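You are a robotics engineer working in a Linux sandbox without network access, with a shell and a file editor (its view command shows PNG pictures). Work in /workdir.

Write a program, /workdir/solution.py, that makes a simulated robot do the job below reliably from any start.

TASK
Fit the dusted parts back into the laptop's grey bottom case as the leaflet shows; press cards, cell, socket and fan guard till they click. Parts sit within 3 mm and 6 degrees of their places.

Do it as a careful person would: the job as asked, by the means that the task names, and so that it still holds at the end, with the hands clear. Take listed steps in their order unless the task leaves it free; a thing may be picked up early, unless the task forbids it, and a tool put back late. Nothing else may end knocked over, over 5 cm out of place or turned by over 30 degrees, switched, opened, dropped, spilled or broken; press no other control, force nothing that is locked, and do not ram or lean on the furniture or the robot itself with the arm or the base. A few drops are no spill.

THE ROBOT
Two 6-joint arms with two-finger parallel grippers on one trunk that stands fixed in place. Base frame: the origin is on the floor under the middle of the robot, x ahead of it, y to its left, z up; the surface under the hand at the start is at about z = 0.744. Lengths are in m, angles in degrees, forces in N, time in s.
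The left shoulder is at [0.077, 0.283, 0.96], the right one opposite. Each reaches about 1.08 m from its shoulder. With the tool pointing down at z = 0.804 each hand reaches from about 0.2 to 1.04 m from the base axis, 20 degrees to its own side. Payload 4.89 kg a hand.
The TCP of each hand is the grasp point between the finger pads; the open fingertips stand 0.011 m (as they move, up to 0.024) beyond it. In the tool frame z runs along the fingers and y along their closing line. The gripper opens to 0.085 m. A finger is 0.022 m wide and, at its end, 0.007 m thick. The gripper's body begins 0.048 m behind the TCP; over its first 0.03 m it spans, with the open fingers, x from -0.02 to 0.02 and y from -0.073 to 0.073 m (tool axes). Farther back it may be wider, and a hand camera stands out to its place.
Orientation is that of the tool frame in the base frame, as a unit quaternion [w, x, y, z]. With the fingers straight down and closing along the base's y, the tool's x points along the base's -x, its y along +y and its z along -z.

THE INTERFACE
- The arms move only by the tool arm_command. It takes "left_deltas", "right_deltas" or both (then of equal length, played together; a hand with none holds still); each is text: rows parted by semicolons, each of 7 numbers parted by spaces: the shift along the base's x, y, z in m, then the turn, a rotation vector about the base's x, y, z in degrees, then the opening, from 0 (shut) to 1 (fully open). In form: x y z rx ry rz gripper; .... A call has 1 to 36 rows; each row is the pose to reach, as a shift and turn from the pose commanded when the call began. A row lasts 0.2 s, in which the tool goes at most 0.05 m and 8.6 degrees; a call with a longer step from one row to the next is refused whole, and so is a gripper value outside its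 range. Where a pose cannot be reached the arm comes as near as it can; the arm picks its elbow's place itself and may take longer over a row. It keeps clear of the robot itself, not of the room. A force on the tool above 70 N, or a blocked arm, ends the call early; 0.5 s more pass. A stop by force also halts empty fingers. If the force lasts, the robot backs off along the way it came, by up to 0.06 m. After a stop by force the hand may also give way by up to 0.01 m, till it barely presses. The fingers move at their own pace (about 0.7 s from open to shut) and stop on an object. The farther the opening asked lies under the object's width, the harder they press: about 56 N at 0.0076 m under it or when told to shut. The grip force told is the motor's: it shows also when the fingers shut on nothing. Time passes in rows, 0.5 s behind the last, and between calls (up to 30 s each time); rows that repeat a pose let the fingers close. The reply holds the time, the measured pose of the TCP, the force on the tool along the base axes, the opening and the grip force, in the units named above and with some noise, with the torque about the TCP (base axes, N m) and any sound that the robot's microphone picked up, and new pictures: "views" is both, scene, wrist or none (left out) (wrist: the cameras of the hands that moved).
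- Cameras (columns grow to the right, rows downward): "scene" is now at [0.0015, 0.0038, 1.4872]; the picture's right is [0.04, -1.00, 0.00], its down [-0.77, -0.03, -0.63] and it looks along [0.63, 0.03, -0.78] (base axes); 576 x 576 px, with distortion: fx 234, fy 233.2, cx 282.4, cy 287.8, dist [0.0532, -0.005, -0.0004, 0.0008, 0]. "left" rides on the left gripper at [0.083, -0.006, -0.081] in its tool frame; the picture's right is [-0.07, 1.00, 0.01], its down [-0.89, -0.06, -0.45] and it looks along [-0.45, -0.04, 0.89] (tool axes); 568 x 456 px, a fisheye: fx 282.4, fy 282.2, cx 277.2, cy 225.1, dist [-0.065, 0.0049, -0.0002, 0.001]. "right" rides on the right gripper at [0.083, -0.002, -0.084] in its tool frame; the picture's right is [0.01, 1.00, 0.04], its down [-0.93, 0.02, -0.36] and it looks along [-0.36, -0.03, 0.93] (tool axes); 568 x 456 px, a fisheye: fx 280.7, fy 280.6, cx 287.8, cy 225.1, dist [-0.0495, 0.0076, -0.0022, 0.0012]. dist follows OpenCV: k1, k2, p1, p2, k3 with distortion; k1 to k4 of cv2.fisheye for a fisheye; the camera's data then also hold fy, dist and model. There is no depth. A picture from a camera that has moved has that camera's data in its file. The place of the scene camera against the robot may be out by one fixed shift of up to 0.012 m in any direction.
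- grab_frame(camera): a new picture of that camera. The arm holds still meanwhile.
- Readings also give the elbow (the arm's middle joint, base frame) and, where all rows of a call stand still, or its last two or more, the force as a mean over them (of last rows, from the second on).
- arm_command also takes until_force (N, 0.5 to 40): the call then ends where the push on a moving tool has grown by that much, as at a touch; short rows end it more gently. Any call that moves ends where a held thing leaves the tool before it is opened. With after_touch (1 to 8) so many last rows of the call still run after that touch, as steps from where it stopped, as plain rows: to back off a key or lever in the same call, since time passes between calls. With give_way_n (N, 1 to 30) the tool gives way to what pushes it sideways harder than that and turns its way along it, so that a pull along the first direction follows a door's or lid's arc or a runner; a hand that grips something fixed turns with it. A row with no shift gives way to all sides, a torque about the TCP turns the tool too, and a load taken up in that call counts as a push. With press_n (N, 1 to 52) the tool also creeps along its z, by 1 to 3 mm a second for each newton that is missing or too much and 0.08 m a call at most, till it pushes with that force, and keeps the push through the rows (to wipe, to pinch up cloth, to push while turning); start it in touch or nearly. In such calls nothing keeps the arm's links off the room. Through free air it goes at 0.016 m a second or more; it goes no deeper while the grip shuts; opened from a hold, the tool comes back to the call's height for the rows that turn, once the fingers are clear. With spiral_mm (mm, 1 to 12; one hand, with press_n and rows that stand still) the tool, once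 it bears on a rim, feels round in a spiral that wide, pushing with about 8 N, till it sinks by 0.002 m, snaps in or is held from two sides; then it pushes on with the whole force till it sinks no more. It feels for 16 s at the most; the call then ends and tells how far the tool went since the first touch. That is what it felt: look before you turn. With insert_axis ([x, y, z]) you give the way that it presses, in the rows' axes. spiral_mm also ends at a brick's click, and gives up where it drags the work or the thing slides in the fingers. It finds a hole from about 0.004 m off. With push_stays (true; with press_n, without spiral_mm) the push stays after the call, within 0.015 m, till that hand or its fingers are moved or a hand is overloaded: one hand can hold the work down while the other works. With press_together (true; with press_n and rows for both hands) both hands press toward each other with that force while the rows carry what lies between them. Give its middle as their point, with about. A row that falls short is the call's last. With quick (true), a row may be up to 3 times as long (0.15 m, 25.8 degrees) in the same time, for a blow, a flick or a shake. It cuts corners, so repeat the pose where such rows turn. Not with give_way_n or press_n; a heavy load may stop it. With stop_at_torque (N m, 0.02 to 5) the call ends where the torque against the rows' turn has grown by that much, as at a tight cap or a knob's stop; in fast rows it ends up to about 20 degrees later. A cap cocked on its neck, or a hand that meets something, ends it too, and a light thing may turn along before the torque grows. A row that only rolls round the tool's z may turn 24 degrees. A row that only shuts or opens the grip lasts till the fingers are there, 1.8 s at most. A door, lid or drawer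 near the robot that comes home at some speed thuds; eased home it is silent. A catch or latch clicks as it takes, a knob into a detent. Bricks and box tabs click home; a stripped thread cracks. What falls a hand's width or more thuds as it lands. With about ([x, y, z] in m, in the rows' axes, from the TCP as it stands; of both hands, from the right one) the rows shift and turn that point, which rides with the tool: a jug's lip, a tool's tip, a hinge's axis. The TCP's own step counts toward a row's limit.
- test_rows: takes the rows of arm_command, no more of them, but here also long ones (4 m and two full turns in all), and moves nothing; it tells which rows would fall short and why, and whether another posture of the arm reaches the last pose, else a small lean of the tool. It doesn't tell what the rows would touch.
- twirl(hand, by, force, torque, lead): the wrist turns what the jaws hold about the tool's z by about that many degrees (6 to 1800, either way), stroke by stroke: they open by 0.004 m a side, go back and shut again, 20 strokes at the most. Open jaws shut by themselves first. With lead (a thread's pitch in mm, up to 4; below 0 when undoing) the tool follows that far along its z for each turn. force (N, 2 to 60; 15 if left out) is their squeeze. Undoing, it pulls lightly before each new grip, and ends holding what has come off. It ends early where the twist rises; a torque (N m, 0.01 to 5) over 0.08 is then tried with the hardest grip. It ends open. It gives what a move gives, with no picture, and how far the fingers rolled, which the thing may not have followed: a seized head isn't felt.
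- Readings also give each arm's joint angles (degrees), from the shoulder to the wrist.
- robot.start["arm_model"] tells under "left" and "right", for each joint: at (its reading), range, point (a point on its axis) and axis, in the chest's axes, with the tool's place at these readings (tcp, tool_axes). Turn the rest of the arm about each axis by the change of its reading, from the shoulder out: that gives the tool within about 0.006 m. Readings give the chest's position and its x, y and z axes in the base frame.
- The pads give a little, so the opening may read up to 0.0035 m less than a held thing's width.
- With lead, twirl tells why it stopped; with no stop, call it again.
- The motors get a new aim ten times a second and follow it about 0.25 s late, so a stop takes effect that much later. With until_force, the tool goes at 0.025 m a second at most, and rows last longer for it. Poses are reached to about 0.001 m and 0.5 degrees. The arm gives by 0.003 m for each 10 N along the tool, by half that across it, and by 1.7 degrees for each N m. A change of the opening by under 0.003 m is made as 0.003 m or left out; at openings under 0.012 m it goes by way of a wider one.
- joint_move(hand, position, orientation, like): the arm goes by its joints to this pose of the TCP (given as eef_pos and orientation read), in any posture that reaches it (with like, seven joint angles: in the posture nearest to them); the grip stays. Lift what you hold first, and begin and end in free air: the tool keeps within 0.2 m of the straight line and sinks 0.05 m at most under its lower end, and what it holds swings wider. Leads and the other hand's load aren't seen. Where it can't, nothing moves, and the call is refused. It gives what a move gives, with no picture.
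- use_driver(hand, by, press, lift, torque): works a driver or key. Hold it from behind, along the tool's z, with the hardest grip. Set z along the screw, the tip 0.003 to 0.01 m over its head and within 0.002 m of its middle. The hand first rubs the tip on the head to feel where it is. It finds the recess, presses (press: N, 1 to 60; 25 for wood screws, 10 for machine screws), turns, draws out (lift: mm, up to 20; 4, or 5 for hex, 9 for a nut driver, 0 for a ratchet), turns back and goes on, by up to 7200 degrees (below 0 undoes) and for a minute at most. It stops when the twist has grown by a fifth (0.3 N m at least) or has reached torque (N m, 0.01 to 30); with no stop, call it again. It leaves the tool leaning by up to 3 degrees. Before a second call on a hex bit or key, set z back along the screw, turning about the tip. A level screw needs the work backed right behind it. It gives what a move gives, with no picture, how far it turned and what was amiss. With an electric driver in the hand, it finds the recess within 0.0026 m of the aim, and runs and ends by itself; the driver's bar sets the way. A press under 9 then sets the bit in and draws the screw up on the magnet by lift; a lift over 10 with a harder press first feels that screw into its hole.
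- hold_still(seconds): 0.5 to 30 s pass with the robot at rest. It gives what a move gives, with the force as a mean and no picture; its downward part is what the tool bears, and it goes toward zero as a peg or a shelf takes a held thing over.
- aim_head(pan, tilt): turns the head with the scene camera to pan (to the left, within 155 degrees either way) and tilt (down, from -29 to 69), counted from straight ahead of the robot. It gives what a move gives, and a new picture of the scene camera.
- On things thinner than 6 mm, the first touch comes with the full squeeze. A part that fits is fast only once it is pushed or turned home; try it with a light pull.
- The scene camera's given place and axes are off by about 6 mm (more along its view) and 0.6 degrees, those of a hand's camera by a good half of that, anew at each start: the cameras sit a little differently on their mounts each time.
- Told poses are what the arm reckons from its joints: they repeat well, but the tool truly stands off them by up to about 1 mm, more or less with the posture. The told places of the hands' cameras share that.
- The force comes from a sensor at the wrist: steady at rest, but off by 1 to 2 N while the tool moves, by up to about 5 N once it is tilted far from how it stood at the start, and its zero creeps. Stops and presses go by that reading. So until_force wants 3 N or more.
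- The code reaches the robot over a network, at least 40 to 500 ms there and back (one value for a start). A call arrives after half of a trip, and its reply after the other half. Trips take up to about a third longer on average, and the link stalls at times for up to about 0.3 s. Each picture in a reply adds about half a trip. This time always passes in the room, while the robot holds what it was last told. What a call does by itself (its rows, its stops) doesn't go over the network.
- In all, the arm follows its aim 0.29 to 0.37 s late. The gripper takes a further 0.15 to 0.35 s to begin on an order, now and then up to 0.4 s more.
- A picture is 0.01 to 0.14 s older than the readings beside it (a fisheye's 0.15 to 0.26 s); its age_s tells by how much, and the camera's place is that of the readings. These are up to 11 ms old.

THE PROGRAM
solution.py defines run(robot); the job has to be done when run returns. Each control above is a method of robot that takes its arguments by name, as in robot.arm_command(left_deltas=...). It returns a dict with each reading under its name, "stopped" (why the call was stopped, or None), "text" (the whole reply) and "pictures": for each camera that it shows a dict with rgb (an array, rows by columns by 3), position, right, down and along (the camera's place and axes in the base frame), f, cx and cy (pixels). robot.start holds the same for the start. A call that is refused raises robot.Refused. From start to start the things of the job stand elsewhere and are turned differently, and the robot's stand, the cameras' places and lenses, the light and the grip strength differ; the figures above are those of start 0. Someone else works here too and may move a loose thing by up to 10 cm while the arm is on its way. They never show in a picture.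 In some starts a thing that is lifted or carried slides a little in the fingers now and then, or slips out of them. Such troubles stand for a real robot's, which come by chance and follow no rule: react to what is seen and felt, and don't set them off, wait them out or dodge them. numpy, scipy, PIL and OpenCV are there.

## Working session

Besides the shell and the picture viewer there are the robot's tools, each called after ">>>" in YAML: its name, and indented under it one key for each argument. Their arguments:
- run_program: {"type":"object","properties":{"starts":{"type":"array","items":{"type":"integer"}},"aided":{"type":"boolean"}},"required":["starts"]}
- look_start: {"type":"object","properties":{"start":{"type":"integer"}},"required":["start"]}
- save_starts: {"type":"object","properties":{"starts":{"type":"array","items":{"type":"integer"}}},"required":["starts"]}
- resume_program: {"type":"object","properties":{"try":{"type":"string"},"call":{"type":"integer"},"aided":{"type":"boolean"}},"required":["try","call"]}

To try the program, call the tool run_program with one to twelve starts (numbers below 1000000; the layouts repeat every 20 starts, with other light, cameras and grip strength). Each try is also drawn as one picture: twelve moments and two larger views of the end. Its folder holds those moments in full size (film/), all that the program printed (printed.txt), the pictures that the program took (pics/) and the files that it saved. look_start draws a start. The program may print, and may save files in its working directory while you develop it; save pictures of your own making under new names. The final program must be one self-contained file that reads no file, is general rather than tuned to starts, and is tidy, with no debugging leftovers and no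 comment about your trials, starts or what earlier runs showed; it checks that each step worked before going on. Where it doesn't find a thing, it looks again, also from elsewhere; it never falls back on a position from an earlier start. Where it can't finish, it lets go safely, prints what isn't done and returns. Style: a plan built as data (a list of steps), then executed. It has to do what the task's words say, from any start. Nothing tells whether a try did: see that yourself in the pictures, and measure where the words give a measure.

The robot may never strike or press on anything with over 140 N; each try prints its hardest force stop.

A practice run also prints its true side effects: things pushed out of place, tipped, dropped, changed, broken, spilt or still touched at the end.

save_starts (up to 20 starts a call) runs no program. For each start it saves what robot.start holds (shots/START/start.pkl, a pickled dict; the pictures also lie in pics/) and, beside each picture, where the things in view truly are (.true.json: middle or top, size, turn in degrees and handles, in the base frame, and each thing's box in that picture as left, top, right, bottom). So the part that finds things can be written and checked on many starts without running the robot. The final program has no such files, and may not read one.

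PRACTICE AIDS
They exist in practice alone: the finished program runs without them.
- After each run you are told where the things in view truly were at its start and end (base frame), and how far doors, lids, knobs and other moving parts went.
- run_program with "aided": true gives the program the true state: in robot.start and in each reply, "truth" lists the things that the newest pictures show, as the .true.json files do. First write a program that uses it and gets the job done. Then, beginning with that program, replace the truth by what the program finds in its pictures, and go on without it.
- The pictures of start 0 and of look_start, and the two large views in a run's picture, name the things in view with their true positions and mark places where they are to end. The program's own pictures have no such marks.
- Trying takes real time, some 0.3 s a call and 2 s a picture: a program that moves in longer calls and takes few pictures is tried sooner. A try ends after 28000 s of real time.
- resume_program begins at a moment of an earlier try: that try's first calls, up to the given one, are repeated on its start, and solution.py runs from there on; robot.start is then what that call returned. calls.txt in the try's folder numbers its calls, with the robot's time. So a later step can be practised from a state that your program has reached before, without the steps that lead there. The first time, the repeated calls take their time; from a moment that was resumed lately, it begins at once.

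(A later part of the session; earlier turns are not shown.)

```bash
cd /workdir/src; cat p4*.py p5*.py p6*.py
```

```text
# ------------------------------------------------------------------------------------------ vision

GLARE = 205             # from this brightness in all colours on, a picture's edges are washed out,
CLIPPING = 240          # and from this in one colour on, its hues


def tone(rgb):
    """Log brightness and two log colour ratios; shadows change only the first."""
    mix = np.float32([[1 / 3, 1, -0.5], [1 / 3, -1, -0.5], [1 / 3, 0, 1]])
    return np.log(np.float32(rgb) + 15) @ mix


def sample(image, pixels):
    pixels = np.float32(pixels)
    return cv2.remap(image, pixels[..., 0], pixels[..., 1], cv2.INTER_LINEAR, borderMode=cv2.BORDER_REPLICATE)


class Lens:
    """What has been learnt about a camera: how it really sits, its exposure and its colour cast."""

    def __init__(self):
        self.mount = np.eye(4)
        self.gain = np.ones(3, np.float32)

    def balance(self, pixels, grey):
        """Sets the gain so that the middle of these pixels' colours becomes this grey."""
        self.gain *= grey / np.maximum(np.median(pixels.reshape(-1, 3), 0), 1)


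class Picture:
    """hand is the pose of the tool that carries the camera; riders are the (shape, pose on the tool) in front of it."""

    def __init__(self, data, lens, hand=None, riders=()):
        self.rgb, self.lens, self.hand, self.riders = np.asarray(data["rgb"]), lens, hand, list(riders)
        self.fisheye = data.get("model") == "fisheye"
        self.focal = np.array([data["f"], data.get("fy", data["f"])])
        self.middle = np.array([data["cx"], data["cy"]])
        self.dist = np.array(data.get("dist", np.zeros(5)), float)
        self.told = np.eye(4)
        self.told[:3, :3] = Rotation.from_matrix(np.array([data["right"], data["down"], data["along"]]).T).as_matrix()
        self.told[:3, 3] = np.array(data["position"]) * 1000

    @property
    def pose(self):
        return self.told @ self.lens.mount

    @property
    def eye(self):
        return self.pose[:3, 3]

    def in_tool_frame(self):
        other = copy.copy(self)
        other.told, other.hand = inv(self.hand) @ self.told, np.eye(4)
        return other

    def project(self, points):
        local, k = apply(inv(self.pose), points), self.dist
        if self.fisheye:
            out = np.hypot(local[..., 0], local[..., 1]) + 1e-9
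            angle = np.arctan2(out, local[..., 2])
            flat = local[..., :2] * (angle * np.polyval([*k[::-1], 1], angle ** 2) / out)[..., None]
        else:
            flat = np.clip(local[..., :2] / np.maximum(local[..., 2:], 1), -2, 2)
            flat = flat * np.polyval([k[4], k[1], k[0], 1], norm(flat) ** 2)[..., None]
        return flat * self.focal + self.middle

    def inside(self, pixels):
        size = np.array(self.rgb.shape[1::-1])
        framed = np.all((pixels > 4) & (pixels < size - 5), -1)
        return framed & (norm(pixels - self.middle) < 0.47 * size[0]) if self.fisheye else framed

    def shows(self, points, covers=()):
        """Which points are in the picture, and not behind the fingers or the other (shape, pose) covers."""
        shown = self.inside(self.project(points))
        for shape, pose in [*((shape, self.hand @ pose) for shape, pose in self.riders), *covers]:
            eye, local = apply(inv(pose), self.eye), apply(inv(pose), points)
            near = shown & (norm(np.cross(unit(local - eye), eye)) < shape.extent)
            if near.any():
                shown[near] = shape.cast(eye, local[near])[0] > norm(local[near] - eye)
        return shown

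    def smoothed(self, blur):
        return cv2.GaussianBlur(np.float32(self.rgb), (0, 0), blur) * self.lens.gain

    @cached_property
    def image(self):
        return self.smoothed(0.6)

    def tones(self, points):
        return tone(sample(self.image, self.project(points)[None])[0])

    def clipped(self, points):
        return sample(self.rgb, self.project(points)[None])[0] > CLIPPING

    def flattened(self, places):
        """The picture as it falls on a grid of places, and which of them show."""
        coarse = places[2::4, 2::4]
        shown = np.uint8(self.shows(coarse.reshape(-1, 3))).reshape(coarse.shape[:2])
        shrink = norm(places[0, 1] - places[0, 0]) * self.focal[0] / (self.eye[2] - places[0, 0, 2])
        image = sample(self.smoothed(max(0.3, 0.3 * shrink)), self.project(places))
        return image, cv2.resize(shown, places.shape[1::-1]) > 0


def level_grid(pose, size, pitch):
    x, y = (np.arange(-side / 2, side / 2, pitch) for side in np.broadcast_to(size, 2))
    return apply(pose, np.dstack(np.broadcast_arrays(x, y[:, None], 0)))


def likeness(tones, colour, shade=0.25):
    """From 0 to 1: how well tones go with the colours of these numbers, allowing for shade and gloss."""
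    wanted = tone(RGB)[colour]
    hue, seen = wanted[..., 1:], tones[..., 1:]
    fullness = np.clip(np.sum(seen * hue, -1) / (np.sum(hue * hue, -1) + 1e-6), 0.6, 1.4)
    hue_error = norm(seen - fullness[..., None] * hue) / (0.14 + 0.1 * norm(hue))
    light_error = np.maximum(abs(tones[..., 0] - wanted[..., 0]) - shade, 0) / 0.4
    return np.exp(-0.5 * (hue_error ** 2 + light_error ** 2))


class Overview:
    """A view from straight above, stitched from pictures, in which to search for shapes."""

    def __init__(self, pictures, pose, size, pitch):
        self.pictures, self.pose, self.pitch = pictures, pose, pitch
        self.places = level_grid(pose, size, pitch)
        total, weights = 0, 1e-30
        for picture in pictures:
            image, shown = picture.flattened(self.places)
            weight = (shown * unit(picture.eye - self.places)[..., 2] ** 40)[..., None]
            total, weights = total + weight * image, weights + weight
        shown = cv2.erode(np.uint8(weights > 1e-25), np.ones((3, 3)))
        self.image = np.float32(total / weights)
        tones = tone(self.image)
        self.colours = [None] + [np.float32(likeness(tones, colour) * shown) for colour in range(1, len(NAMES))]
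        slopes = cv2.Scharr(tones, -1, 1, 0, scale=1 / 16) + 1j * cv2.Scharr(tones, -1, 0, 1, scale=1 / 16)
        grain = shown * np.sum(slopes ** 2, 2) / (np.sum(abs(slopes) ** 2, 2) + 0.15 ** 2)
        self.edges = []
        for heading in np.arange(12) * np.pi / 12:
            match = np.float32(np.maximum(-(grain * np.exp(-2j * heading)).real, 0) ** 2)
            self.edges.append((match + 2 * cv2.dilate(match, np.ones((3, 3)))) / 3)

    def search(self, shape, count=4, slant=0):
        """The likeliest level poses of the shape, as (score, pose), the best first.

        Bare tray round it counts in favour. At a slant it may mirror anything, so then its colours don't count.
        """
        points, colours = shape.patches
        rim, ways = shape.edge_points[shape.outline], shape.edge_ways[shape.outline]
        margin, span = int(norm(shape.surround).max() / self.pitch) + 2, shape.radius / self.pitch
        stride = 1 if span < 14 else 2
        rows, columns = self.places.shape[:2]
        colour_maps = {colour: np.pad(self.colours[colour], margin) for colour in (*set(colours), BARE_TRAY)}
        edge_maps = [np.pad(edges, margin) for edges in self.edges]

        def summed(layers, places):
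            total = np.zeros(self.places[::stride, ::stride].shape[:2], np.float32)
            for layer, (x, y, _) in zip(layers, np.round(places / self.pitch).astype(int) + margin):
                total += layer[y:y + rows:stride, x:x + columns:stride]
            return total / len(places)

        def share(colour, places):
            return summed(itertools.repeat(colour_maps[colour]), places)

        found = []
        for yaw in np.linspace(0, 360, 4 * max(6, round(span / 2 + 1)), endpoint=False):
            turn = frame(yaw=yaw, pitch=slant)
            headings = np.round(np.degrees(np.arctan2(*apply(turn, ways).T[1::-1])) / 15).astype(int) % 12
            score = np.sqrt(summed([edge_maps[heading] for heading in headings], apply(turn, rim)))
            score *= 0.8 + 0.2 * share(BARE_TRAY, apply(turn, shape.surround))
            for colour in () if slant else set(colours):
                score *= (share(colour, apply(turn, points[colours == colour])) + 0.02) ** float(np.mean(colours == colour) / 2)
            for _ in range(count):
                _, best, _, (column, row) = cv2.minMaxLoc(score)
                found.append((best, self.places[row * stride, column * stride], yaw))
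                cv2.circle(score, (column, row), int(span / stride / 2) + 1, 0, -1)
        chosen = []
        for score, place, yaw in sorted(found, key=lambda entry: -entry[0]):
            if all(norm(place - other) > shape.radius / 2 or abs(wrap((yaw - turn) * shape.folds)) > 50 * shape.folds
                   for _, other, turn in chosen) and len(chosen) < count:
                chosen.append((score, place, yaw))
        face = np.median(points[:, 2])
        return [(score, raised(frame(*place, yaw + yaw_of(self.pose)), -face)) for score, place, yaw in chosen]


def edge_candidates(picture, shape, pose, reach, covers):
    """Looks across each visible edge sample for the picture's three best edges within reach (pixels).

    Gives their distances and strengths, how each distance answers to a nudge of the pose, and which lie in glare.
    """
    among = np.flatnonzero(picture.shows(apply(pose, shape.edge_points), covers))
    if len(among):
        among, across, change = shape.edges_seen(apply(inv(pose), picture.eye), among)
    if not len(among):
        return np.zeros((0, 3)), np.zeros((0, 3)), np.zeros((0, 6)), np.zeros(0)
    points = shape.edge_points[among]
    pixels = picture.project(apply(pose, points))
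    flow = np.stack([picture.project(apply(pose, points + 0.1 * axis)) - pixels for axis in np.eye(3)], -1) * 10
    along = unit(np.einsum("nij,nj->ni", flow, shape.edge_ways[among]))
    normal = along[:, ::-1] * (1, -1)
    normal *= np.sign(np.einsum("ni,nij,nj->n", normal, flow, across))[:, None]
    shift = np.einsum("ni,nij->nj", normal, flow)

    steps = np.arange(-np.ceil(reach) - 1, np.ceil(reach) + 1.1, 0.5)
    line = pixels[:, None] + steps[:, None] * normal[:, None]
    profile = sum(sample(picture.image, line + side * along[:, None]) for side in (-1.3, 0, 1.3)) / 3
    slope = profile[:, 2:] - profile[:, :-2]
    signed = np.einsum("nsc,nc->ns", slope, unit(np.nan_to_num(change)))
    response = np.where((norm(change) > 55)[:, None], signed, norm(slope))
    before, here, after = response[:, :-2], response[:, 1:-1], response[:, 2:]
    peak = np.where((here > before) & (here >= after) & (here > 0), here, 0)
    place = steps[2:-2] + 0.25 * (after - before) / np.maximum(2 * here - before - after, 1e-6)
    best = np.argsort(-peak, 1)[:, :3]
    peak, place = np.take_along_axis(peak, best, 1), np.take_along_axis(place, best, 1)
    faint = 5 + 0.05 * profile.mean((1, 2))[:, None]
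    strength = peak ** 2 / (peak ** 2 + faint ** 2) * np.sqrt(peak / (peak[:, :1] + 1e-6))
    washed_out = (profile / picture.lens.gain)[:, abs(steps) < 2].min((1, 2)) > GLARE
    return np.where(peak > 0, place, 0), strength, np.c_[shift, np.radians(np.cross(points, shift))], washed_out


def fit(shape, pose, pictures, doubt, reach=6.0, covers=(), pivot=None):
    """Fits the shape's edges to the pictures. doubt is how far off the pose may be, per axis of its own or of a pivot.

    Gives the pose, the share of the visible edge samples that lie on an edge, and their number.
    """
    expected, pivot = pose, np.eye(4) if pivot is None else inv(pose) @ pivot
    leverage = np.array([offset(pivot, step @ pivot) for step in nudge(np.eye(6))]) / doubt
    stiffness = leverage @ leverage.T
    for reach in (reach, (reach + 3) / 2.5, 2.5):
        found = [edge_candidates(picture, shape, pose, reach, covers) for picture in pictures]
        place, strength, answer, washed_out = (np.concatenate(column) for column in zip(*found))
        if len(place) < 8:
            return pose, 0.0, len(place)
        change, strain = np.zeros(6), offset(expected, pose)
        for spread in np.geomspace(reach / 2, max(reach / 6, 0.55), 8):
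            belief = strength * np.exp(-0.5 * ((place - (answer @ change)[:, None]) / spread) ** 2)
            belief /= (belief.sum(1, keepdims=True) + 0.4) * spread ** 2 * max(1, len(place) / 60)
            change = np.linalg.solve((answer.T * belief.sum(1)) @ answer + stiffness,
                                     answer.T @ (belief * place).sum(1) - stiffness @ strain)
        pose = pose @ nudge(change)
    agreement = strength * np.exp(-0.5 * ((place - (answer @ change)[:, None]) / 0.7) ** 2)
    return pose, float(np.maximum(agreement.max(1), 0.35 * washed_out).mean()), len(place)


def best_fit(fits):
    return max(fits, key=lambda result: result[1])


def colour_match(shape, pose, pictures):
    """From 0 to 1: how well the pictures show all of the shape's colours at this pose."""
    points, colours = apply(pose, shape.patches[0]), shape.patches[1]
    matches = []
    for picture in pictures:
        tones = picture.tones(points)
        tones[:, 0] -= np.clip(np.median((tones - tone(RGB)[colours])[:, 0]), -0.6, 0.3)
        matches.append(likeness(tones, colours))
    kinds, counts = np.unique(colours, return_counts=True)
    best = [np.mean(np.array(matches)[:, colours == kind], 1).max() for kind in kinds]
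    return float(np.exp(np.average(np.log(np.maximum(best, 0.02)), weights=counts + counts.mean())))


def measure(shape, rough, pictures, steep=False):
    """The pose of a part that the first picture shows about here, however high and aslant it lies."""
    ray = rough[:3, 3] - pictures[0].eye
    slants = ring(17, 6) + ring(34, 8) if steep else [(0, 0)] + ring(8, 4) * int(shape.radius > 33)
    heights = (-6, 0, 6) if shape.radius < 100 else (-4, 4, 12, 20)
    starts = [frame(*ray * height / ray[2]) @ rough @ frame(0, 0, 0, 0, *slant) for height in heights for slant in slants]
    fits = sorted((fit(shape, start, pictures, (5, 5, 5, 6, 6, 8), 6 + shape.radius / 20) for start in starts),
                  key=lambda result: -result[1])
    free = best_fit(fit(shape, pose, pictures, (5, 5, 5, 6, 6, 8), 4) for pose, _, _ in fits[:3])
    level = fit(shape, levelled(free[0]), pictures, (5, 5, 5, 0.2, 0.2, 8), 4)
    return level if level[1] > free[1] - 0.025 or shape.radius * np.radians(tilt_of(free[0])) < 1.2 else free


def calibrate(pictures, spot, size=300, pitch=0.5):
    """Finds how a camera really sits on its hand: rays from two pictures to the same speck must meet."""
    lens, specks, pairs = pictures[0].lens, [], []
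    places = level_grid(frame(*spot), size, pitch)
    sift = cv2.SIFT_create(900, contrastThreshold=0.012, enable_precise_upscale=True)
    for picture in pictures:
        image, shown = picture.flattened(places)
        keys, looks = sift.detectAndCompute(np.uint8(np.sqrt(np.clip(image.mean(2), 0, 255) * 255)), np.uint8(shown))
        specks.append((places[0, 0] + pitch * np.reshape([(*key.pt, 0) for key in keys], (-1, 3)), looks))
    for (i, (first, first_looks)), (j, (second, second_looks)) in itertools.combinations(enumerate(specks), 2):
        if min(len(first), len(second)) > 10 and norm(pictures[i].eye - pictures[j].eye) > 25:
            matches = [(best.distance, best.queryIdx, best.trainIdx)
                       for best, rival in cv2.BFMatcher().knnMatch(first_looks, second_looks, k=2)
                       if best.distance < 0.7 * rival.distance]
            pairs += [(i, j, *first[a], *second[b]) for _, a, b in sorted(matches) if norm(first[a] - second[b]) < 25][:80]
    if len(pairs) < 100:
        return False
    pairs = np.array(pairs)
    told = np.array([picture.told for picture in pictures])[pairs[:, :2].astype(int)]
    poses = told @ lens.mount
    rays = unit(np.einsum("nkij,nki->nkj", poses[..., :3, :3], pairs[:, 2:].reshape(-1, 2, 3) - poses[..., :3, 3]))

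    def gaps(mount):
        poses = told @ nudge(mount)
        ways = np.einsum("nkij,nkj->nki", poses[..., :3, :3], rays)
        return np.sum(unit(np.cross(ways[:, 0], ways[:, 1])) * (poses[:, 0, :3, 3] - poses[:, 1, :3, 3]), 1)

    rough = least_squares(gaps, np.zeros(6), loss="soft_l1", f_scale=0.3)
    result = least_squares(gaps, rough.x, loss="cauchy", f_scale=0.15)
    lens.mount = nudge(result.x)
    return np.median(abs(result.fun)) < 0.6


# -------------------------------------------------------------------------------------------- arms

HAND_LENGTH = 242.3
WRIST_OFFSET = 99.7
BEND_RANGE = -70, 52    # how far the hand may bend sideways towards the forearm without the arm changing its posture
Posture = namedtuple("Posture", "spare_length heading bend roll wrist_height")


class Trouble(Exception):
    """Something didn't go as it should."""


def twist_and_swing(pose):
    """Splits a tool orientation into a turn about the vertical and the lean that is left."""
    turn = Rotation.from_matrix(pose[:3, :3] @ DOWN[:3, :3])
    twist = np.degrees(2 * np.arctan2(*turn.as_quat()[2:]))
    return wrap(twist), (Rotation.from_euler("z", -twist, degrees=True) * turn).as_rotvec(degrees=True)


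class Arm:
    def __init__(self, robot, side):
        self.robot, self.side, self.lens = robot, side, Lens()
        self.floor = None       # the height of the case's floor, as this arm reckons it
        self.clicked = False
        self.note(robot.start)
        self.opening = min(self.width, WIDE)
        self.camera = apply(inv(self.pose), self.picture().eye)
        model = robot.start["arm_model"][side]
        joints, across = np.array(model["point"]) * 1000, np.array(model["axis"][1])
        self.base = joints[0] + np.array(robot.start["chest position"]) * 1000
        self.length = norm(np.cross(np.diff(joints[2:5], axis=0), across)).sum()
        self.sidestep = (joints[6] - joints[0]) @ across

    def note(self, reply):
        self.reply = reply
        self.pose = np.eye(4)
        self.pose[:3, :3] = Rotation.from_quat(np.roll(reply[self.side + "_orientation"], -1)).as_matrix()
        self.pose[:3, 3] = np.array(reply[self.side + "_eef_pos"]) * 1000
        self.width = reply[self.side + "_gripper_width"] * 1000
        self.force = np.array(reply[self.side + "_wrist_force"])
        self.holding = reply[self.side + "_finger_force"] > 8 and self.width > 1
        self.clicked |= any(sound in str(reply.get("heard")) for sound in ("snap", "click"))

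    def posture(self, pose):
        wrist = pose[:3, 3] - HAND_LENGTH * pose[:3, 2] - self.base
        heading = np.arctan2(wrist[1], wrist[0]) - np.arcsin(np.clip(self.sidestep / norm(wrist[:2]), -1, 1))
        across = np.array([-np.sin(heading), np.cos(heading), 0])
        back = unit(np.cross(across, pose[:3, 2]))
        wrist += WRIST_OFFSET * back - (wrist @ across) * across
        bend = -np.sign(self.sidestep) * np.arcsin(np.clip(across @ pose[:3, 2], -1, 1))
        roll = np.arctan2(*(back @ pose[:3, 1::-1]))
        return Posture(self.length - norm(wrist), *np.degrees([heading, bend, roll]), self.base[2] + wrist[2])

    def reaches(self, pose, spare=7):
        posture = self.posture(pose)
        return spare < posture.spare_length < 550 and BEND_RANGE[0] < posture.bend < BEND_RANGE[1] and abs(posture.roll) < 171

    def eased(self, pose, pivot):
        """The pose, leaned back about a point if that brings it within reach."""
        facing = frame(*pivot, self.posture(pose).heading)
        options = (facing @ frame(pitch=-back) @ inv(facing) @ pose for back in range(12))
        return next((option for option in options if self.reaches(raised(option, 20), 5)), pose)

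    def way(self, start, end):
        """The start as place, twist and swing, and their change up to the end, turning the way the wrist can go."""
        ends = []
        for pose in (start, end):
            (twist, swing), posture = twist_and_swing(pose), self.posture(pose)
            joints = posture.heading + posture.roll
            ends.append(np.r_[pose[:3, 3], joints + wrap(twist - joints), swing])
        return ends[0], ends[1] - ends[0]

    def path(self, start, end, stride):
        first, change = self.way(start, end)
        count = int(max(norm(change[:3]) / stride, np.hypot(change[3], 1.2 * norm(change[4:])) / 7.6)) + 1
        steps = np.linspace(first, first + change, count + 1)[1:]
        return [frame(*step[:4]) @ nudge([0, 0, 0, *step[4:]]) @ DOWN for step in steps]

    def move(self, *targets, opening=None, stride=45, rest=0, **options):
        """Goes through the poses and rests so many rows. Gives why it was stopped, or None.

        The rows count from the measured pose, so each move makes up for the error that the last one left.
        """
        self.opening = self.opening if opening is None else float(np.clip(opening, 0, WIDE))
        origin = self.pose
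        stops = [origin, *(targets or [origin])]
        poses = [pose for leg in zip(stops, stops[1:]) for pose in self.path(*leg, stride)] + stops[-1:] * rest
        while poses:
            rows = []
            while poses and len(rows) < 36 and (not rows or norm(rows[-1][3:6]) < 150):
                goal = poses.pop(0)
                turn = Rotation.from_matrix(goal[:3, :3] @ origin[:3, :3].T).as_rotvec(degrees=True)
                rows.append(np.r_[(goal - origin)[:3, 3] / 1000, turn, self.opening / WIDE])
            text = "; ".join(" ".join(f"{value:.6f}" for value in row) for row in rows)
            try:
                self.note(self.robot.arm_command(**{self.side + "_deltas": text}, **options))
            except self.robot.Refused as refusal:
                raise Trouble(refusal) from refusal
            if self.reply["stopped"]:
                return self.reply["stopped"]
            origin = goal
        return None

    def picture(self):
        data = self.robot.grab_frame(camera=self.side)["pictures"][self.side]
        return Picture(data, self.lens, self.pose, [(gripper_shape(self.width), np.eye(4))])

    def viewpoints(self, spot, height, twist, lean, slant):
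        """Poses with the camera this high over a spot, and how far each strays from what is asked."""
        ahead = height * np.tan(np.radians(slant))
        bearing = np.degrees(np.arctan2(*(spot - self.base)[1::-1]))
        for back, turn in itertools.product(range(0, 45, 4), (0, 20, -20, 60, -60, 100, -100, 140, -140)):
            pose = (frame(*spot, bearing, -back) @ frame(yaw=twist + turn - bearing)
                    @ frame(-ahead, 0, height, pitch=-lean) @ DOWN @ frame(*-self.camera))
            yield raised(pose, max(0, spot[2] + 55 - pose[2, 3])), back + abs(turn) / 5

    def hull(self, opening):
        """The outermost points of the hand, in the tool frame."""
        return np.vstack([corners((0, 0, fingertip(opening)), FINGER_WIDTH, opening + 14),
                          corners((0, 0, -48), 40, 146), corners((0, 0, -78), 75, 75),
                          corners((0, 0, -HAND_LENGTH), 110, 110), corners(self.camera + (0, 0, 10), 50, 50)])

    def park(self):
        rest = frame(*self.base + (390, np.sign(self.base[1]) * 130, 40), np.clip(twist_and_swing(self.pose)[0], -100, 100))
        self.move(raised(self.pose, 15), rest @ DOWN)


# -------------------------------------------------------------------------------------------- plan

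Stopover = namedtuple("Stopover", "x y yaws")       # a flat place in the case, to take a new grip on a part
BATTERY_BAY = Stopover(-22, -57, range(0, 360, 15))
BATTERY_LABEL = Stopover(-102, -51, (0, -18, 18, 180, 162, 198))


@dataclass(frozen=True)
class Step:
    part: Part
    host: Shape
    seat: tuple             # where the part's origin belongs on the host
    slack: float = 3.2      # if it stands higher than this, it has come down on a pin or a bracket
    loose: bool = False     # whether it lies open to the end, with nothing to keep it there
    stopover: Stopover = BATTERY_BAY

    @property
    def in_case(self):
        return (PLAN[0].in_case if self.host is MAINBOARD else np.eye(4)) @ frame(*self.seat)

    def sits(self, pose, seat, leeway=1.0):
        """Whether the part at this pose is down in the seat."""
        pose = min((pose @ turn for turn in self.part.like_turns), key=lambda option: norm(offset(seat, option)))
        off, hull = offset(seat, pose), self.part.hull
        high = (apply(inv(seat) @ pose, hull) - hull)[:, 2].max()
        askew = abs(off[5]) * (self.part.folds < 8) / np.clip(110 / self.part.radius, 2.5, 4.5)
        return max(norm(off[:2]) / 2.2, askew, high / self.slack) < leeway


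PLAN = [
    Step(MAINBOARD, CASE, (12, 50, 2.1)),
    Step(PROCESSOR, MAINBOARD, (-55, 22, 3.6), slack=2.6),
    Step(FAN, CASE, (-124, 52, 0.5)),
    Step(GUARD, CASE, (-124, 52, 6.5)),
    Step(PIPE, MAINBOARD, (-101.4, 23, -1), loose=True),
    Step(MEMORY, MAINBOARD, (22, 32, 3.6)),
    Step(MEMORY, MAINBOARD, (22, -24, 3.6)),
    Step(CELL, MAINBOARD, (79, 37, 3.2)),
    Step(FLASH, MAINBOARD, (79, -24, 3.6)),
    Step(WIRELESS, MAINBOARD, (-72, -32, 3.6)),
    Step(SOCKET, CASE, (141, 93, 0)),
    Step(PORTS, CASE, (137, 36, 2.1), loose=True),
    Step(DISK, CASE, (105, -50, 0), loose=True),
    Step(BATTERY, CASE, (-54, -49, 0), loose=True),
    Step(SPEAKER, CASE, (-112, -97, 0.6), loose=True, stopover=BATTERY_LABEL),
    Step(SPEAKER, CASE, (112, -99, 0.6), loose=True, stopover=BATTERY_LABEL),
]
```

```bash
cd /workdir/src; sed -n 1,330p p7*.py
```

```text
# --------------------------------------------------------------------------------------------- job

ATTEMPTS = 10
CLEARANCE = 27.0                # the height over the case's floor at which things are carried
CALIBRATION_VIEWS = [(40, 22, 250, 0), (120, -8, 230, -70), (120, 22, 290, -40), (40, -8, 290, -80),
                     (-40, 22, 220, -70), (-120, -8, 290, -40), (-120, 22, 230, -40), (-40, -8, 250, 0)]
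SIDE_VIEWS = [(65, 0, 0), (40, 45, 0), (40, -45, 0), (0, 55, 0), (0, -55, 0), (-45, 0, 0)]
# The passes of a close search: height, whether the part may lie steeply, number of candidates, slant of its outline
SEARCHES = [(0, False, 3, 0), (17, False, 3, 0), (0, True, 3, 0), (0, True, 6, 45)]
FEELERS = [(0, 0)] + ring(1.3, 6)[::2] + ring(1.3, 6)[1::2]


class Ground:
    """How high things stand on the bench and what colour they are, as far as that is known."""
    PITCH, REACH = 0.5, 700

    def __init__(self, case, fitted):
        self.case = case
        self.heights = np.full((int(2 * self.REACH / self.PITCH) + 1,) * 2, TABLE_TOP, np.float32)
        self.colours = np.zeros(self.heights.shape, np.uint8)
        things = [(FITTINGS, np.eye(4)), (CASE, np.eye(4)), *((step.part, step.in_case) for step in fitted)]
        tops = [(apply(pose, np.insert(solid.outline, 2, solid.top, 1)), NAMES.index(solid.colour))
                for shape, pose in things for solid in shape.solids]
        for top, colour in sorted(tops, key=lambda entry: entry[0][0, 2]):
            cv2.fillConvexPoly(self.heights, self.cells(top), top[0, 2])
            if colour:
                cv2.fillConvexPoly(self.colours, self.cells(top), colour)

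    def cells(self, places):
        return np.int32((np.clip(places[..., :2], -self.REACH, self.REACH) + self.REACH) / self.PITCH + 0.5)

    def at(self, places):
        cells = self.cells(places)
        return self.heights[cells[..., 1], cells[..., 0]]

    def overlap(self, points):
        """How far the points have to rise to be clear of everything."""
        places = apply(inv(self.case), points)
        return max(0.0, np.max(self.at(places) - places[:, 2]))

    def rules_out(self, shape, pose, depth=np.inf):
        """Whether all of the shape's colours are there without it, or it would be sunk in by more than this depth."""
        (points, colours), pose = shape.patches, inv(self.case) @ pose
        columns, rows = self.cells(apply(pose, points)).T
        alike = norm(RGB[self.colours[rows, columns]] - RGB[colours]) < 60
        return (all(alike[colours == colour].mean() > 0.5 for colour in set(colours))
                or self.heights[rows, columns].min() - pose[2, 3] > depth)

    def bed(self, part, pose):
        """The height of what a part in the case lies flat on, or None if it may lean on something."""
        heights = self.at(apply(inv(self.case) @ pose, part.patches[0] * (0.9, 0.9, 0)))
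        return heights[0] if np.ptp(heights) == 0 and 0 <= heights[0] > (pose - self.case)[2, 3] - 5 else None

    def settled(self, part, pose, pictures):
        """The pose, laid flat if it seems to sink into its bed or to float over it."""
        bed, lowest = self.bed(part, pose), apply(inv(self.case) @ pose, part.hull)[:, 2].min()
        if bed is None or abs(lowest - bed) < 1.5:
            return pose
        return fit(part, frame(*pose[:2, 3], self.case[2, 3] + bed, yaw_of(pose)), pictures, (3, 3, 0.1, 0.2, 0.2, 5), 4)[0]

    def resting(self, part, pose):
        return raised(pose, self.overlap(apply(pose, part.hull)))

    def add_foam(self, sighting):
        """Takes whatever else shows on the tray round a part, or holds it up, for one of the foam blocks."""
        x, y, z = (inv(self.case) @ sighting.pose)[:3, 3]
        places = level_grid(frame(x, y, z), min(2 * sighting.part.radius + 40, 130), 1)
        points, picture = apply(self.case, places.reshape(-1, 3)), sighting.picture
        strange = likeness(picture.tones(points), BARE_TRAY, shade=0.9) < 0.45
        strange[strange] = picture.shows(points[strange], [(sighting.part, sighting.pose)])
        strange = cv2.morphologyEx(np.uint8(strange).reshape(places.shape[:2]), cv2.MORPH_OPEN, np.ones((3, 3)))
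        beneath = np.all(abs(places - (x, y, z)) < 9, -1) & (0 < z < FOAM_TOP)
        for cell in self.cells(places[((strange > 0) | beneath) & (self.at(places) == TRAY_FLOOR)]):
            cv2.circle(self.heights, cell, 1, z if 0 < z < FOAM_TOP else FOAM_TOP, -1)


@dataclass
class Sighting:
    part: Part
    pose: np.ndarray
    picture: Picture
    clarity: float          # how well its edges showed
    margin: float           # by how much its score passed
    in_view: bool           # else it was only glimpsed at a picture's edge


@dataclass
class Hold:
    """One way for an arm to hold a part on its way to a goal."""
    arm: Arm
    grip: Grip
    lean: float
    taking: np.ndarray      # the tool's pose on the part as it lies
    carrying: np.ndarray    # the same once the fingers have turned the part square to them
    goal: np.ndarray
    short: float            # how much too high the fingers will come down on something when they take it
    stand: float            # the same at the goal


class Job:
    def __init__(self, robot):
        self.robot = robot
        self.arms = [Arm(robot, "left"), Arm(robot, "right")]
        self.case = None
        self.views = {}
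        self.done = []
        self.case_lost = self.board_lifted = self.drawn = False
        self.last_seen = None   # where the part in work was last
        self.snags = []         # tool poses that didn't work out for it

    # Moving about

    def use(self, arm):
        if arm is not self.arm:
            self.arm.park()
            self.arm = arm
            self.case[2, 3] = arm.floor or self.case[2, 3]

    def intrusion(self, points):
        """How far the points reach into the room that the leaflet may take behind the case."""
        _, back, up = apply(inv(self.case), points).T
        return max(0.0, np.max(back - 145 - 0.55 * up))

    def aloft(self, pose, hull, least=0.0):
        return raised(pose, max(least, self.case[2, 3] + CLEARANCE - apply(pose, hull)[:, 2].min()))

    def travel(self, target, hull, **options):
        """Takes the hand to a pose, over the parts and in front of the leaflet."""
        arm, poses = self.arm, []
        ends = self.aloft(arm.pose, hull), self.aloft(target, hull)
        route = arm.path(*ends, 0.9 * options.get("stride", 45))
        allowances = np.linspace(*(self.intrusion(apply(end, hull)) for end in ends), len(route) + 1)
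        for pose, allowed in zip(route[:-1], allowances[1:]):
            pose = frame(*self.case[:3, 1] * min(0, allowed - self.intrusion(apply(pose, hull)))) @ self.aloft(pose, hull)
            inward = unit((arm.base - pose[:3, 3]) * (1, 1, 0))
            poses.append(frame(*inward * max(0, 5 - arm.posture(pose).spare_length) * 1.2) @ pose)
        stopped = arm.move(ends[0], *poses, ends[1], target, **options)
        if stopped:
            raise Trouble(stopped)
        if norm(offset(target, arm.pose)) > 12:
            self.snags.append(target)
            raise Trouble("the arm didn't get there")

    def look(self, spot, height, turn=None, lean=0, slant=10):
        """A picture from this high over a spot. At turn 0 the camera is on the robot's side of the hand."""
        arm, hull = self.arm, self.arm.hull(WIDE)
        twist = twist_and_swing(arm.pose)[0] if turn is None else yaw_of(self.case) + 90 + turn
        options = [(stray + 3 * self.intrusion(apply(pose, hull)), pose)
                   for pose, stray in arm.viewpoints(spot, height, twist, lean, slant) if arm.reaches(pose, 15)]
        if not options:
            raise Trouble(f"the {arm.side} camera can't get there")
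        self.travel(cheapest(options), hull, opening=WIDE, rest=3)
        return arm.picture()

    def approach(self, goal, hull, **options):
        """Ends above the goal, with one picture from there and one from beside it."""
        over, pictures = self.aloft(goal, hull, 18), []
        sides = [frame(*apply(frame(yaw=twist_and_swing(over)[0]), shift)) @ over for shift in SIDE_VIEWS]
        beside = min(sides, key=lambda pose: self.intrusion(apply(pose, hull)) + 1e3 * (not self.arm.reaches(pose)))
        for pose in (beside, over):
            self.travel(pose, hull, rest=3, **options)
            pictures.append(self.arm.picture())
        return pictures

    # Finding things

    def fitted_besides(self, shape):
        return [(step.part, self.case @ step.in_case) for step in self.done if step.part is not shape]

    def seat(self, step, pictures, covers=()):
        """Where the part belongs, by pictures of its host. The case may have slid since it was last seen."""
        known = self.case @ step.in_case @ inv(frame(*step.seat))
        covers = [*covers, *self.fitted_besides(step.host)]
        doubt = 3, 3, 0.1, 0.02, 0.02, 1.5
        seen, score, _ = fit(step.host, known, pictures, doubt, 8, covers)
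        if score < 0.45:
            seen, score, _ = best_fit(fit(step.host, known @ frame(x, y), pictures, doubt, 10, covers)
                                      for x, y in itertools.product((0, -7, 7), repeat=2))
        if score < 0.45 and step.host is MAINBOARD:
            lifted, better, _ = best_fit(fit(MAINBOARD, raised(known, height), pictures, (3, 3, 3, 2, 2, 1.5), 8, covers)
                                         for height in (0, 3, 6))
            if better > score + 0.08:
                seen, score, self.board_lifted = lifted, better, not PLAN[0].sits(lifted, known)
        self.case_lost = score < 0.3
        if self.case_lost:
            raise Trouble(f"the {step.host.name} isn't where it was")
        x, y, _, _, _, turn = offset(self.case, seen @ inv(known) @ self.case)
        self.case = self.case @ frame(x, y, 0, turn)
        return seen @ frame(*step.seat)

    def survey(self, arm, wider=0):
        self.use(arm)
        side = -np.sign(arm.base[1])
        self.views[arm] = [self.look(apply(self.case, (side * x, y, 0)), 230, 0, slant=5)
                           for x, y in ((80, 50), (80, -150 - wider), (330 + wider, -150 - wider), (330 + wider, 50))]
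        return self.views[arm]

    def find_tray(self):
        for pan, least in ((None, 0.47), (0, 0.45), (30, 0.4), (-30, 0.35)):
            reply = self.robot.start if pan is None else self.robot.aim_head(pan=pan, tilt=42)
            scene = Picture(reply["pictures"]["scene"], Lens())
            scene.lens.balance(scene.rgb, 100)
            for score, pose in Overview([scene], frame(800, 0, 750, -90), (1500, 800), 6).search(TRAY):
                if score > least and abs(yaw_of(pose) + 90) < 60:
                    return pose
        raise Trouble("the tray isn't to be seen")

    def prepare(self):
        """Finds the case, and learns how each hand's camera sits."""
        self.case = self.find_tray()
        for arm in self.arms[::-1]:
            side = -np.sign(arm.base[1])
            pictures = self.survey(arm) + [self.look(apply(self.case, (side * x, y, 10)), 160, turn, lean, 10 + lean)
                                           for turn, lean, x, y in CALIBRATION_VIEWS]
            floors = [picture.flattened(level_grid(self.case, (220, 140), 4)) for picture in pictures]
            arm.lens.balance(np.vstack([image[shown] for image, shown in floors]), 118)
            calibrate(pictures, apply(self.case, (side * 250, -40, 10)), 340, 0.55)
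            self.find_case(pictures[:2])

    def find_case(self, pictures):
        """Measures the case, then touches its floor to tie the camera's heights to the fingertips."""
        arm = self.arm
        found = Overview(pictures, self.case, (480, 380), 2).search(CASE)
        rough = next((pose for _, pose in found if abs(wrap(yaw_of(pose) - yaw_of(self.case))) < 30), self.case)
        self.case, score, _ = best_fit(fit(CASE, raised(rough, height), pictures, (5, 5, 8, 0.02, 0.02, 2), 10)
                                       for height in range(-20, 21, 8))
        if score < 0.35:
            raise Trouble("the case isn't to be seen")
        touch = Grip((-20, -55, 0), 0, 30).tool()
        pictures = pictures[:1] + self.approach(self.case @ touch, arm.hull(30), opening=30)
        self.case = levelled(fit(CASE, self.case, pictures, (3, 3, 3, 0.02, 0.02, 1))[0])
        arm.move(raised(self.case @ touch, 5))
        if arm.move(raised(self.case @ touch, -4), stride=0.8, until_force=3):
            error = np.clip((arm.pose - self.case @ touch)[2, 3], -2, 2)
            arm.lens.mount = frame(*pictures[-1].told[2, :3] * error) @ arm.lens.mount
            self.case = raised(self.case, error)
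        arm.floor = self.case[2, 3]

    def follow_case(self):
        """Looks round for the case if it is no longer where it was; once the mainboard is in, that shows better."""
        if self.case_lost:
            shape, place = (MAINBOARD, PLAN[0].in_case) if PLAN[0] in self.done else (CASE, np.eye(4))
            pictures = [self.look(apply(self.case, (x, 20, 0)), 230, 0) for x in (-70, 70)]
            pose, score, _ = best_fit(
                fit(shape, frame(*rough[:2, 3], (self.case @ place)[2, 3], yaw_of(rough)), pictures, (5, 5, 0.1, 0.02, 0.02, 3), 10)
                for _, rough in Overview(pictures, self.case @ place, (640, 500), 2).search(shape))
            if score > 0.25:
                self.case, self.case_lost = levelled(pose @ inv(place)), False

    def candidates(self, step, faces, overview, count, slant=0):
        """The likeliest (score, face, pose) of the part, other than where its twin is already fitted."""
        taken = [self.case @ other.in_case for other in self.done if other.part is step.part]
        ground = Ground(self.case, self.done)
        found = [(score, face, pose) for face in faces for score, pose in overview.search(face, count + 8, slant)
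                 if all(norm((pose - place)[:2, 3]) > 10 for place in taken) and not ground.rules_out(face, pose)]
        return sorted(found, key=lambda entry: -entry[0])[:count]

    def inspect(self, step, faces, place):
        """Takes a close look for the part round this place. Gives a Sighting, or None."""
        size, spot = step.part.radius, np.r_[place[:2, 3], self.case[2, 3] + 6]
        self.use(min(self.arms, key=lambda arm: norm(arm.base - spot) - 150 * (arm is self.arm)))
        pictures = [self.look(spot, 130 + 0.7 * size, slant=slant) for slant in (3, 28)]
        ground, best, sighting = Ground(self.case, self.done), 0.0, None
        for height, steep, count, slant in SEARCHES[:None if step.part is CELL else -1]:
            if best > 0.1:
                break
            overview = Overview(pictures, raised(frame(*spot), height), 2 * size + 130, np.clip(size / 35, 0.8, 2))
            for _, face, rough in (entry for face in faces for entry in self.candidates(step, [face], overview, count, slant)):
                pose, edges, _ = measure(face, rough, pictures, steep)
                score = edges * np.sqrt(colour_match(face, pose, pictures)) * face.test(pose, pictures)
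                in_view = all(picture.shows(apply(pose, face.patches[0])).mean() > 0.45 for picture in pictures)
                margin = (score - face.least) * (1 if in_view else 0.1)
                if margin > best and not ground.rules_out(face, pose, 3.5):
                    pose = ground.settled(face, pose, pictures)
                    best, sighting = margin, Sighting(face, pose, pictures[0], edges, margin, in_view)
        return sighting

    def way_round(self, part, pose):
        """Looks at the part's sides from two opposite corners for its mark."""
        corner = (yaw_of(pose) - yaw_of(self.case)) % 90
        pictures = [self.look(pose[:3, 3], 140, corner + turn, slant=42) for turn in (45, -135)]

        def lightness(option):
            points = apply(option, part.mark)
            picture = max(pictures, key=lambda picture: unit(picture.eye - points.mean(0)) @ option[:3, 1])
            return np.percentile(picture.tones(points)[:, 0], 30)

        return max((pose @ frame(yaw=360 * n / part.folds) for n in range(part.folds)), key=lightness)

    def places_to_look(self, step):
        """Where the part may be, the likeliest first, each with the faces that it may show there."""
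        def likeliest(faces, overview, count):
            found = self.candidates(step, faces, overview, 12)
            for _ in found[:count]:
                tried.append(cheapest((-score * 0.75 ** sum(norm((pose - place)[:2, 3]) < 45 for place in tried), pose)
                                      for score, _, pose in found))
                yield faces, tried[-1]

        upright, every, tried = [step.part], [step.part, *step.part.fallen], []
        if self.last_seen is not None:
            yield every, self.last_seen
            spot = np.r_[self.last_seen[:2, 3], self.case[2, 3] + 6]
            nearby = Overview([self.look(spot, 240, slant=0)], frame(*spot), 420, 1.3)
            yield from likeliest(every, nearby, 3)
        for wider, faces, count in ((None, upright, 2), (0, upright, 3), (None, every, 3), (90, every, 5)):
            if wider is not None:
                for arm in sorted(self.arms, key=lambda arm: arm is not self.arm):
                    self.survey(arm, wider)
            bench = Overview(sum(self.views.values(), []), self.case @ frame(0, -40, 6), (1140, 570), 1.5)
            yield from likeliest(faces if self.last_seen is None else every, bench, count)

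    def find(self, step):
        """The first clear sighting of the part. A doubtful one has to be the best of a few more looks."""
        found, patience = [], 6
        for faces, place in self.places_to_look(step):
            sighting = self.inspect(step, faces, place)
            if sighting and not sighting.in_view:
                sighting = self.inspect(step, faces, sighting.pose)
            if sighting and sighting.in_view:
                if sighting.part.mark is not None:
                    sighting.pose = self.way_round(sighting.part, sighting.pose)
                found.append(sighting)
            patience -= bool(found)
            if found and (found[-1].margin > 0.06 or not patience):
                break
        return max(found, key=lambda sighting: sighting.margin, default=None)

    # Choosing a hold
```

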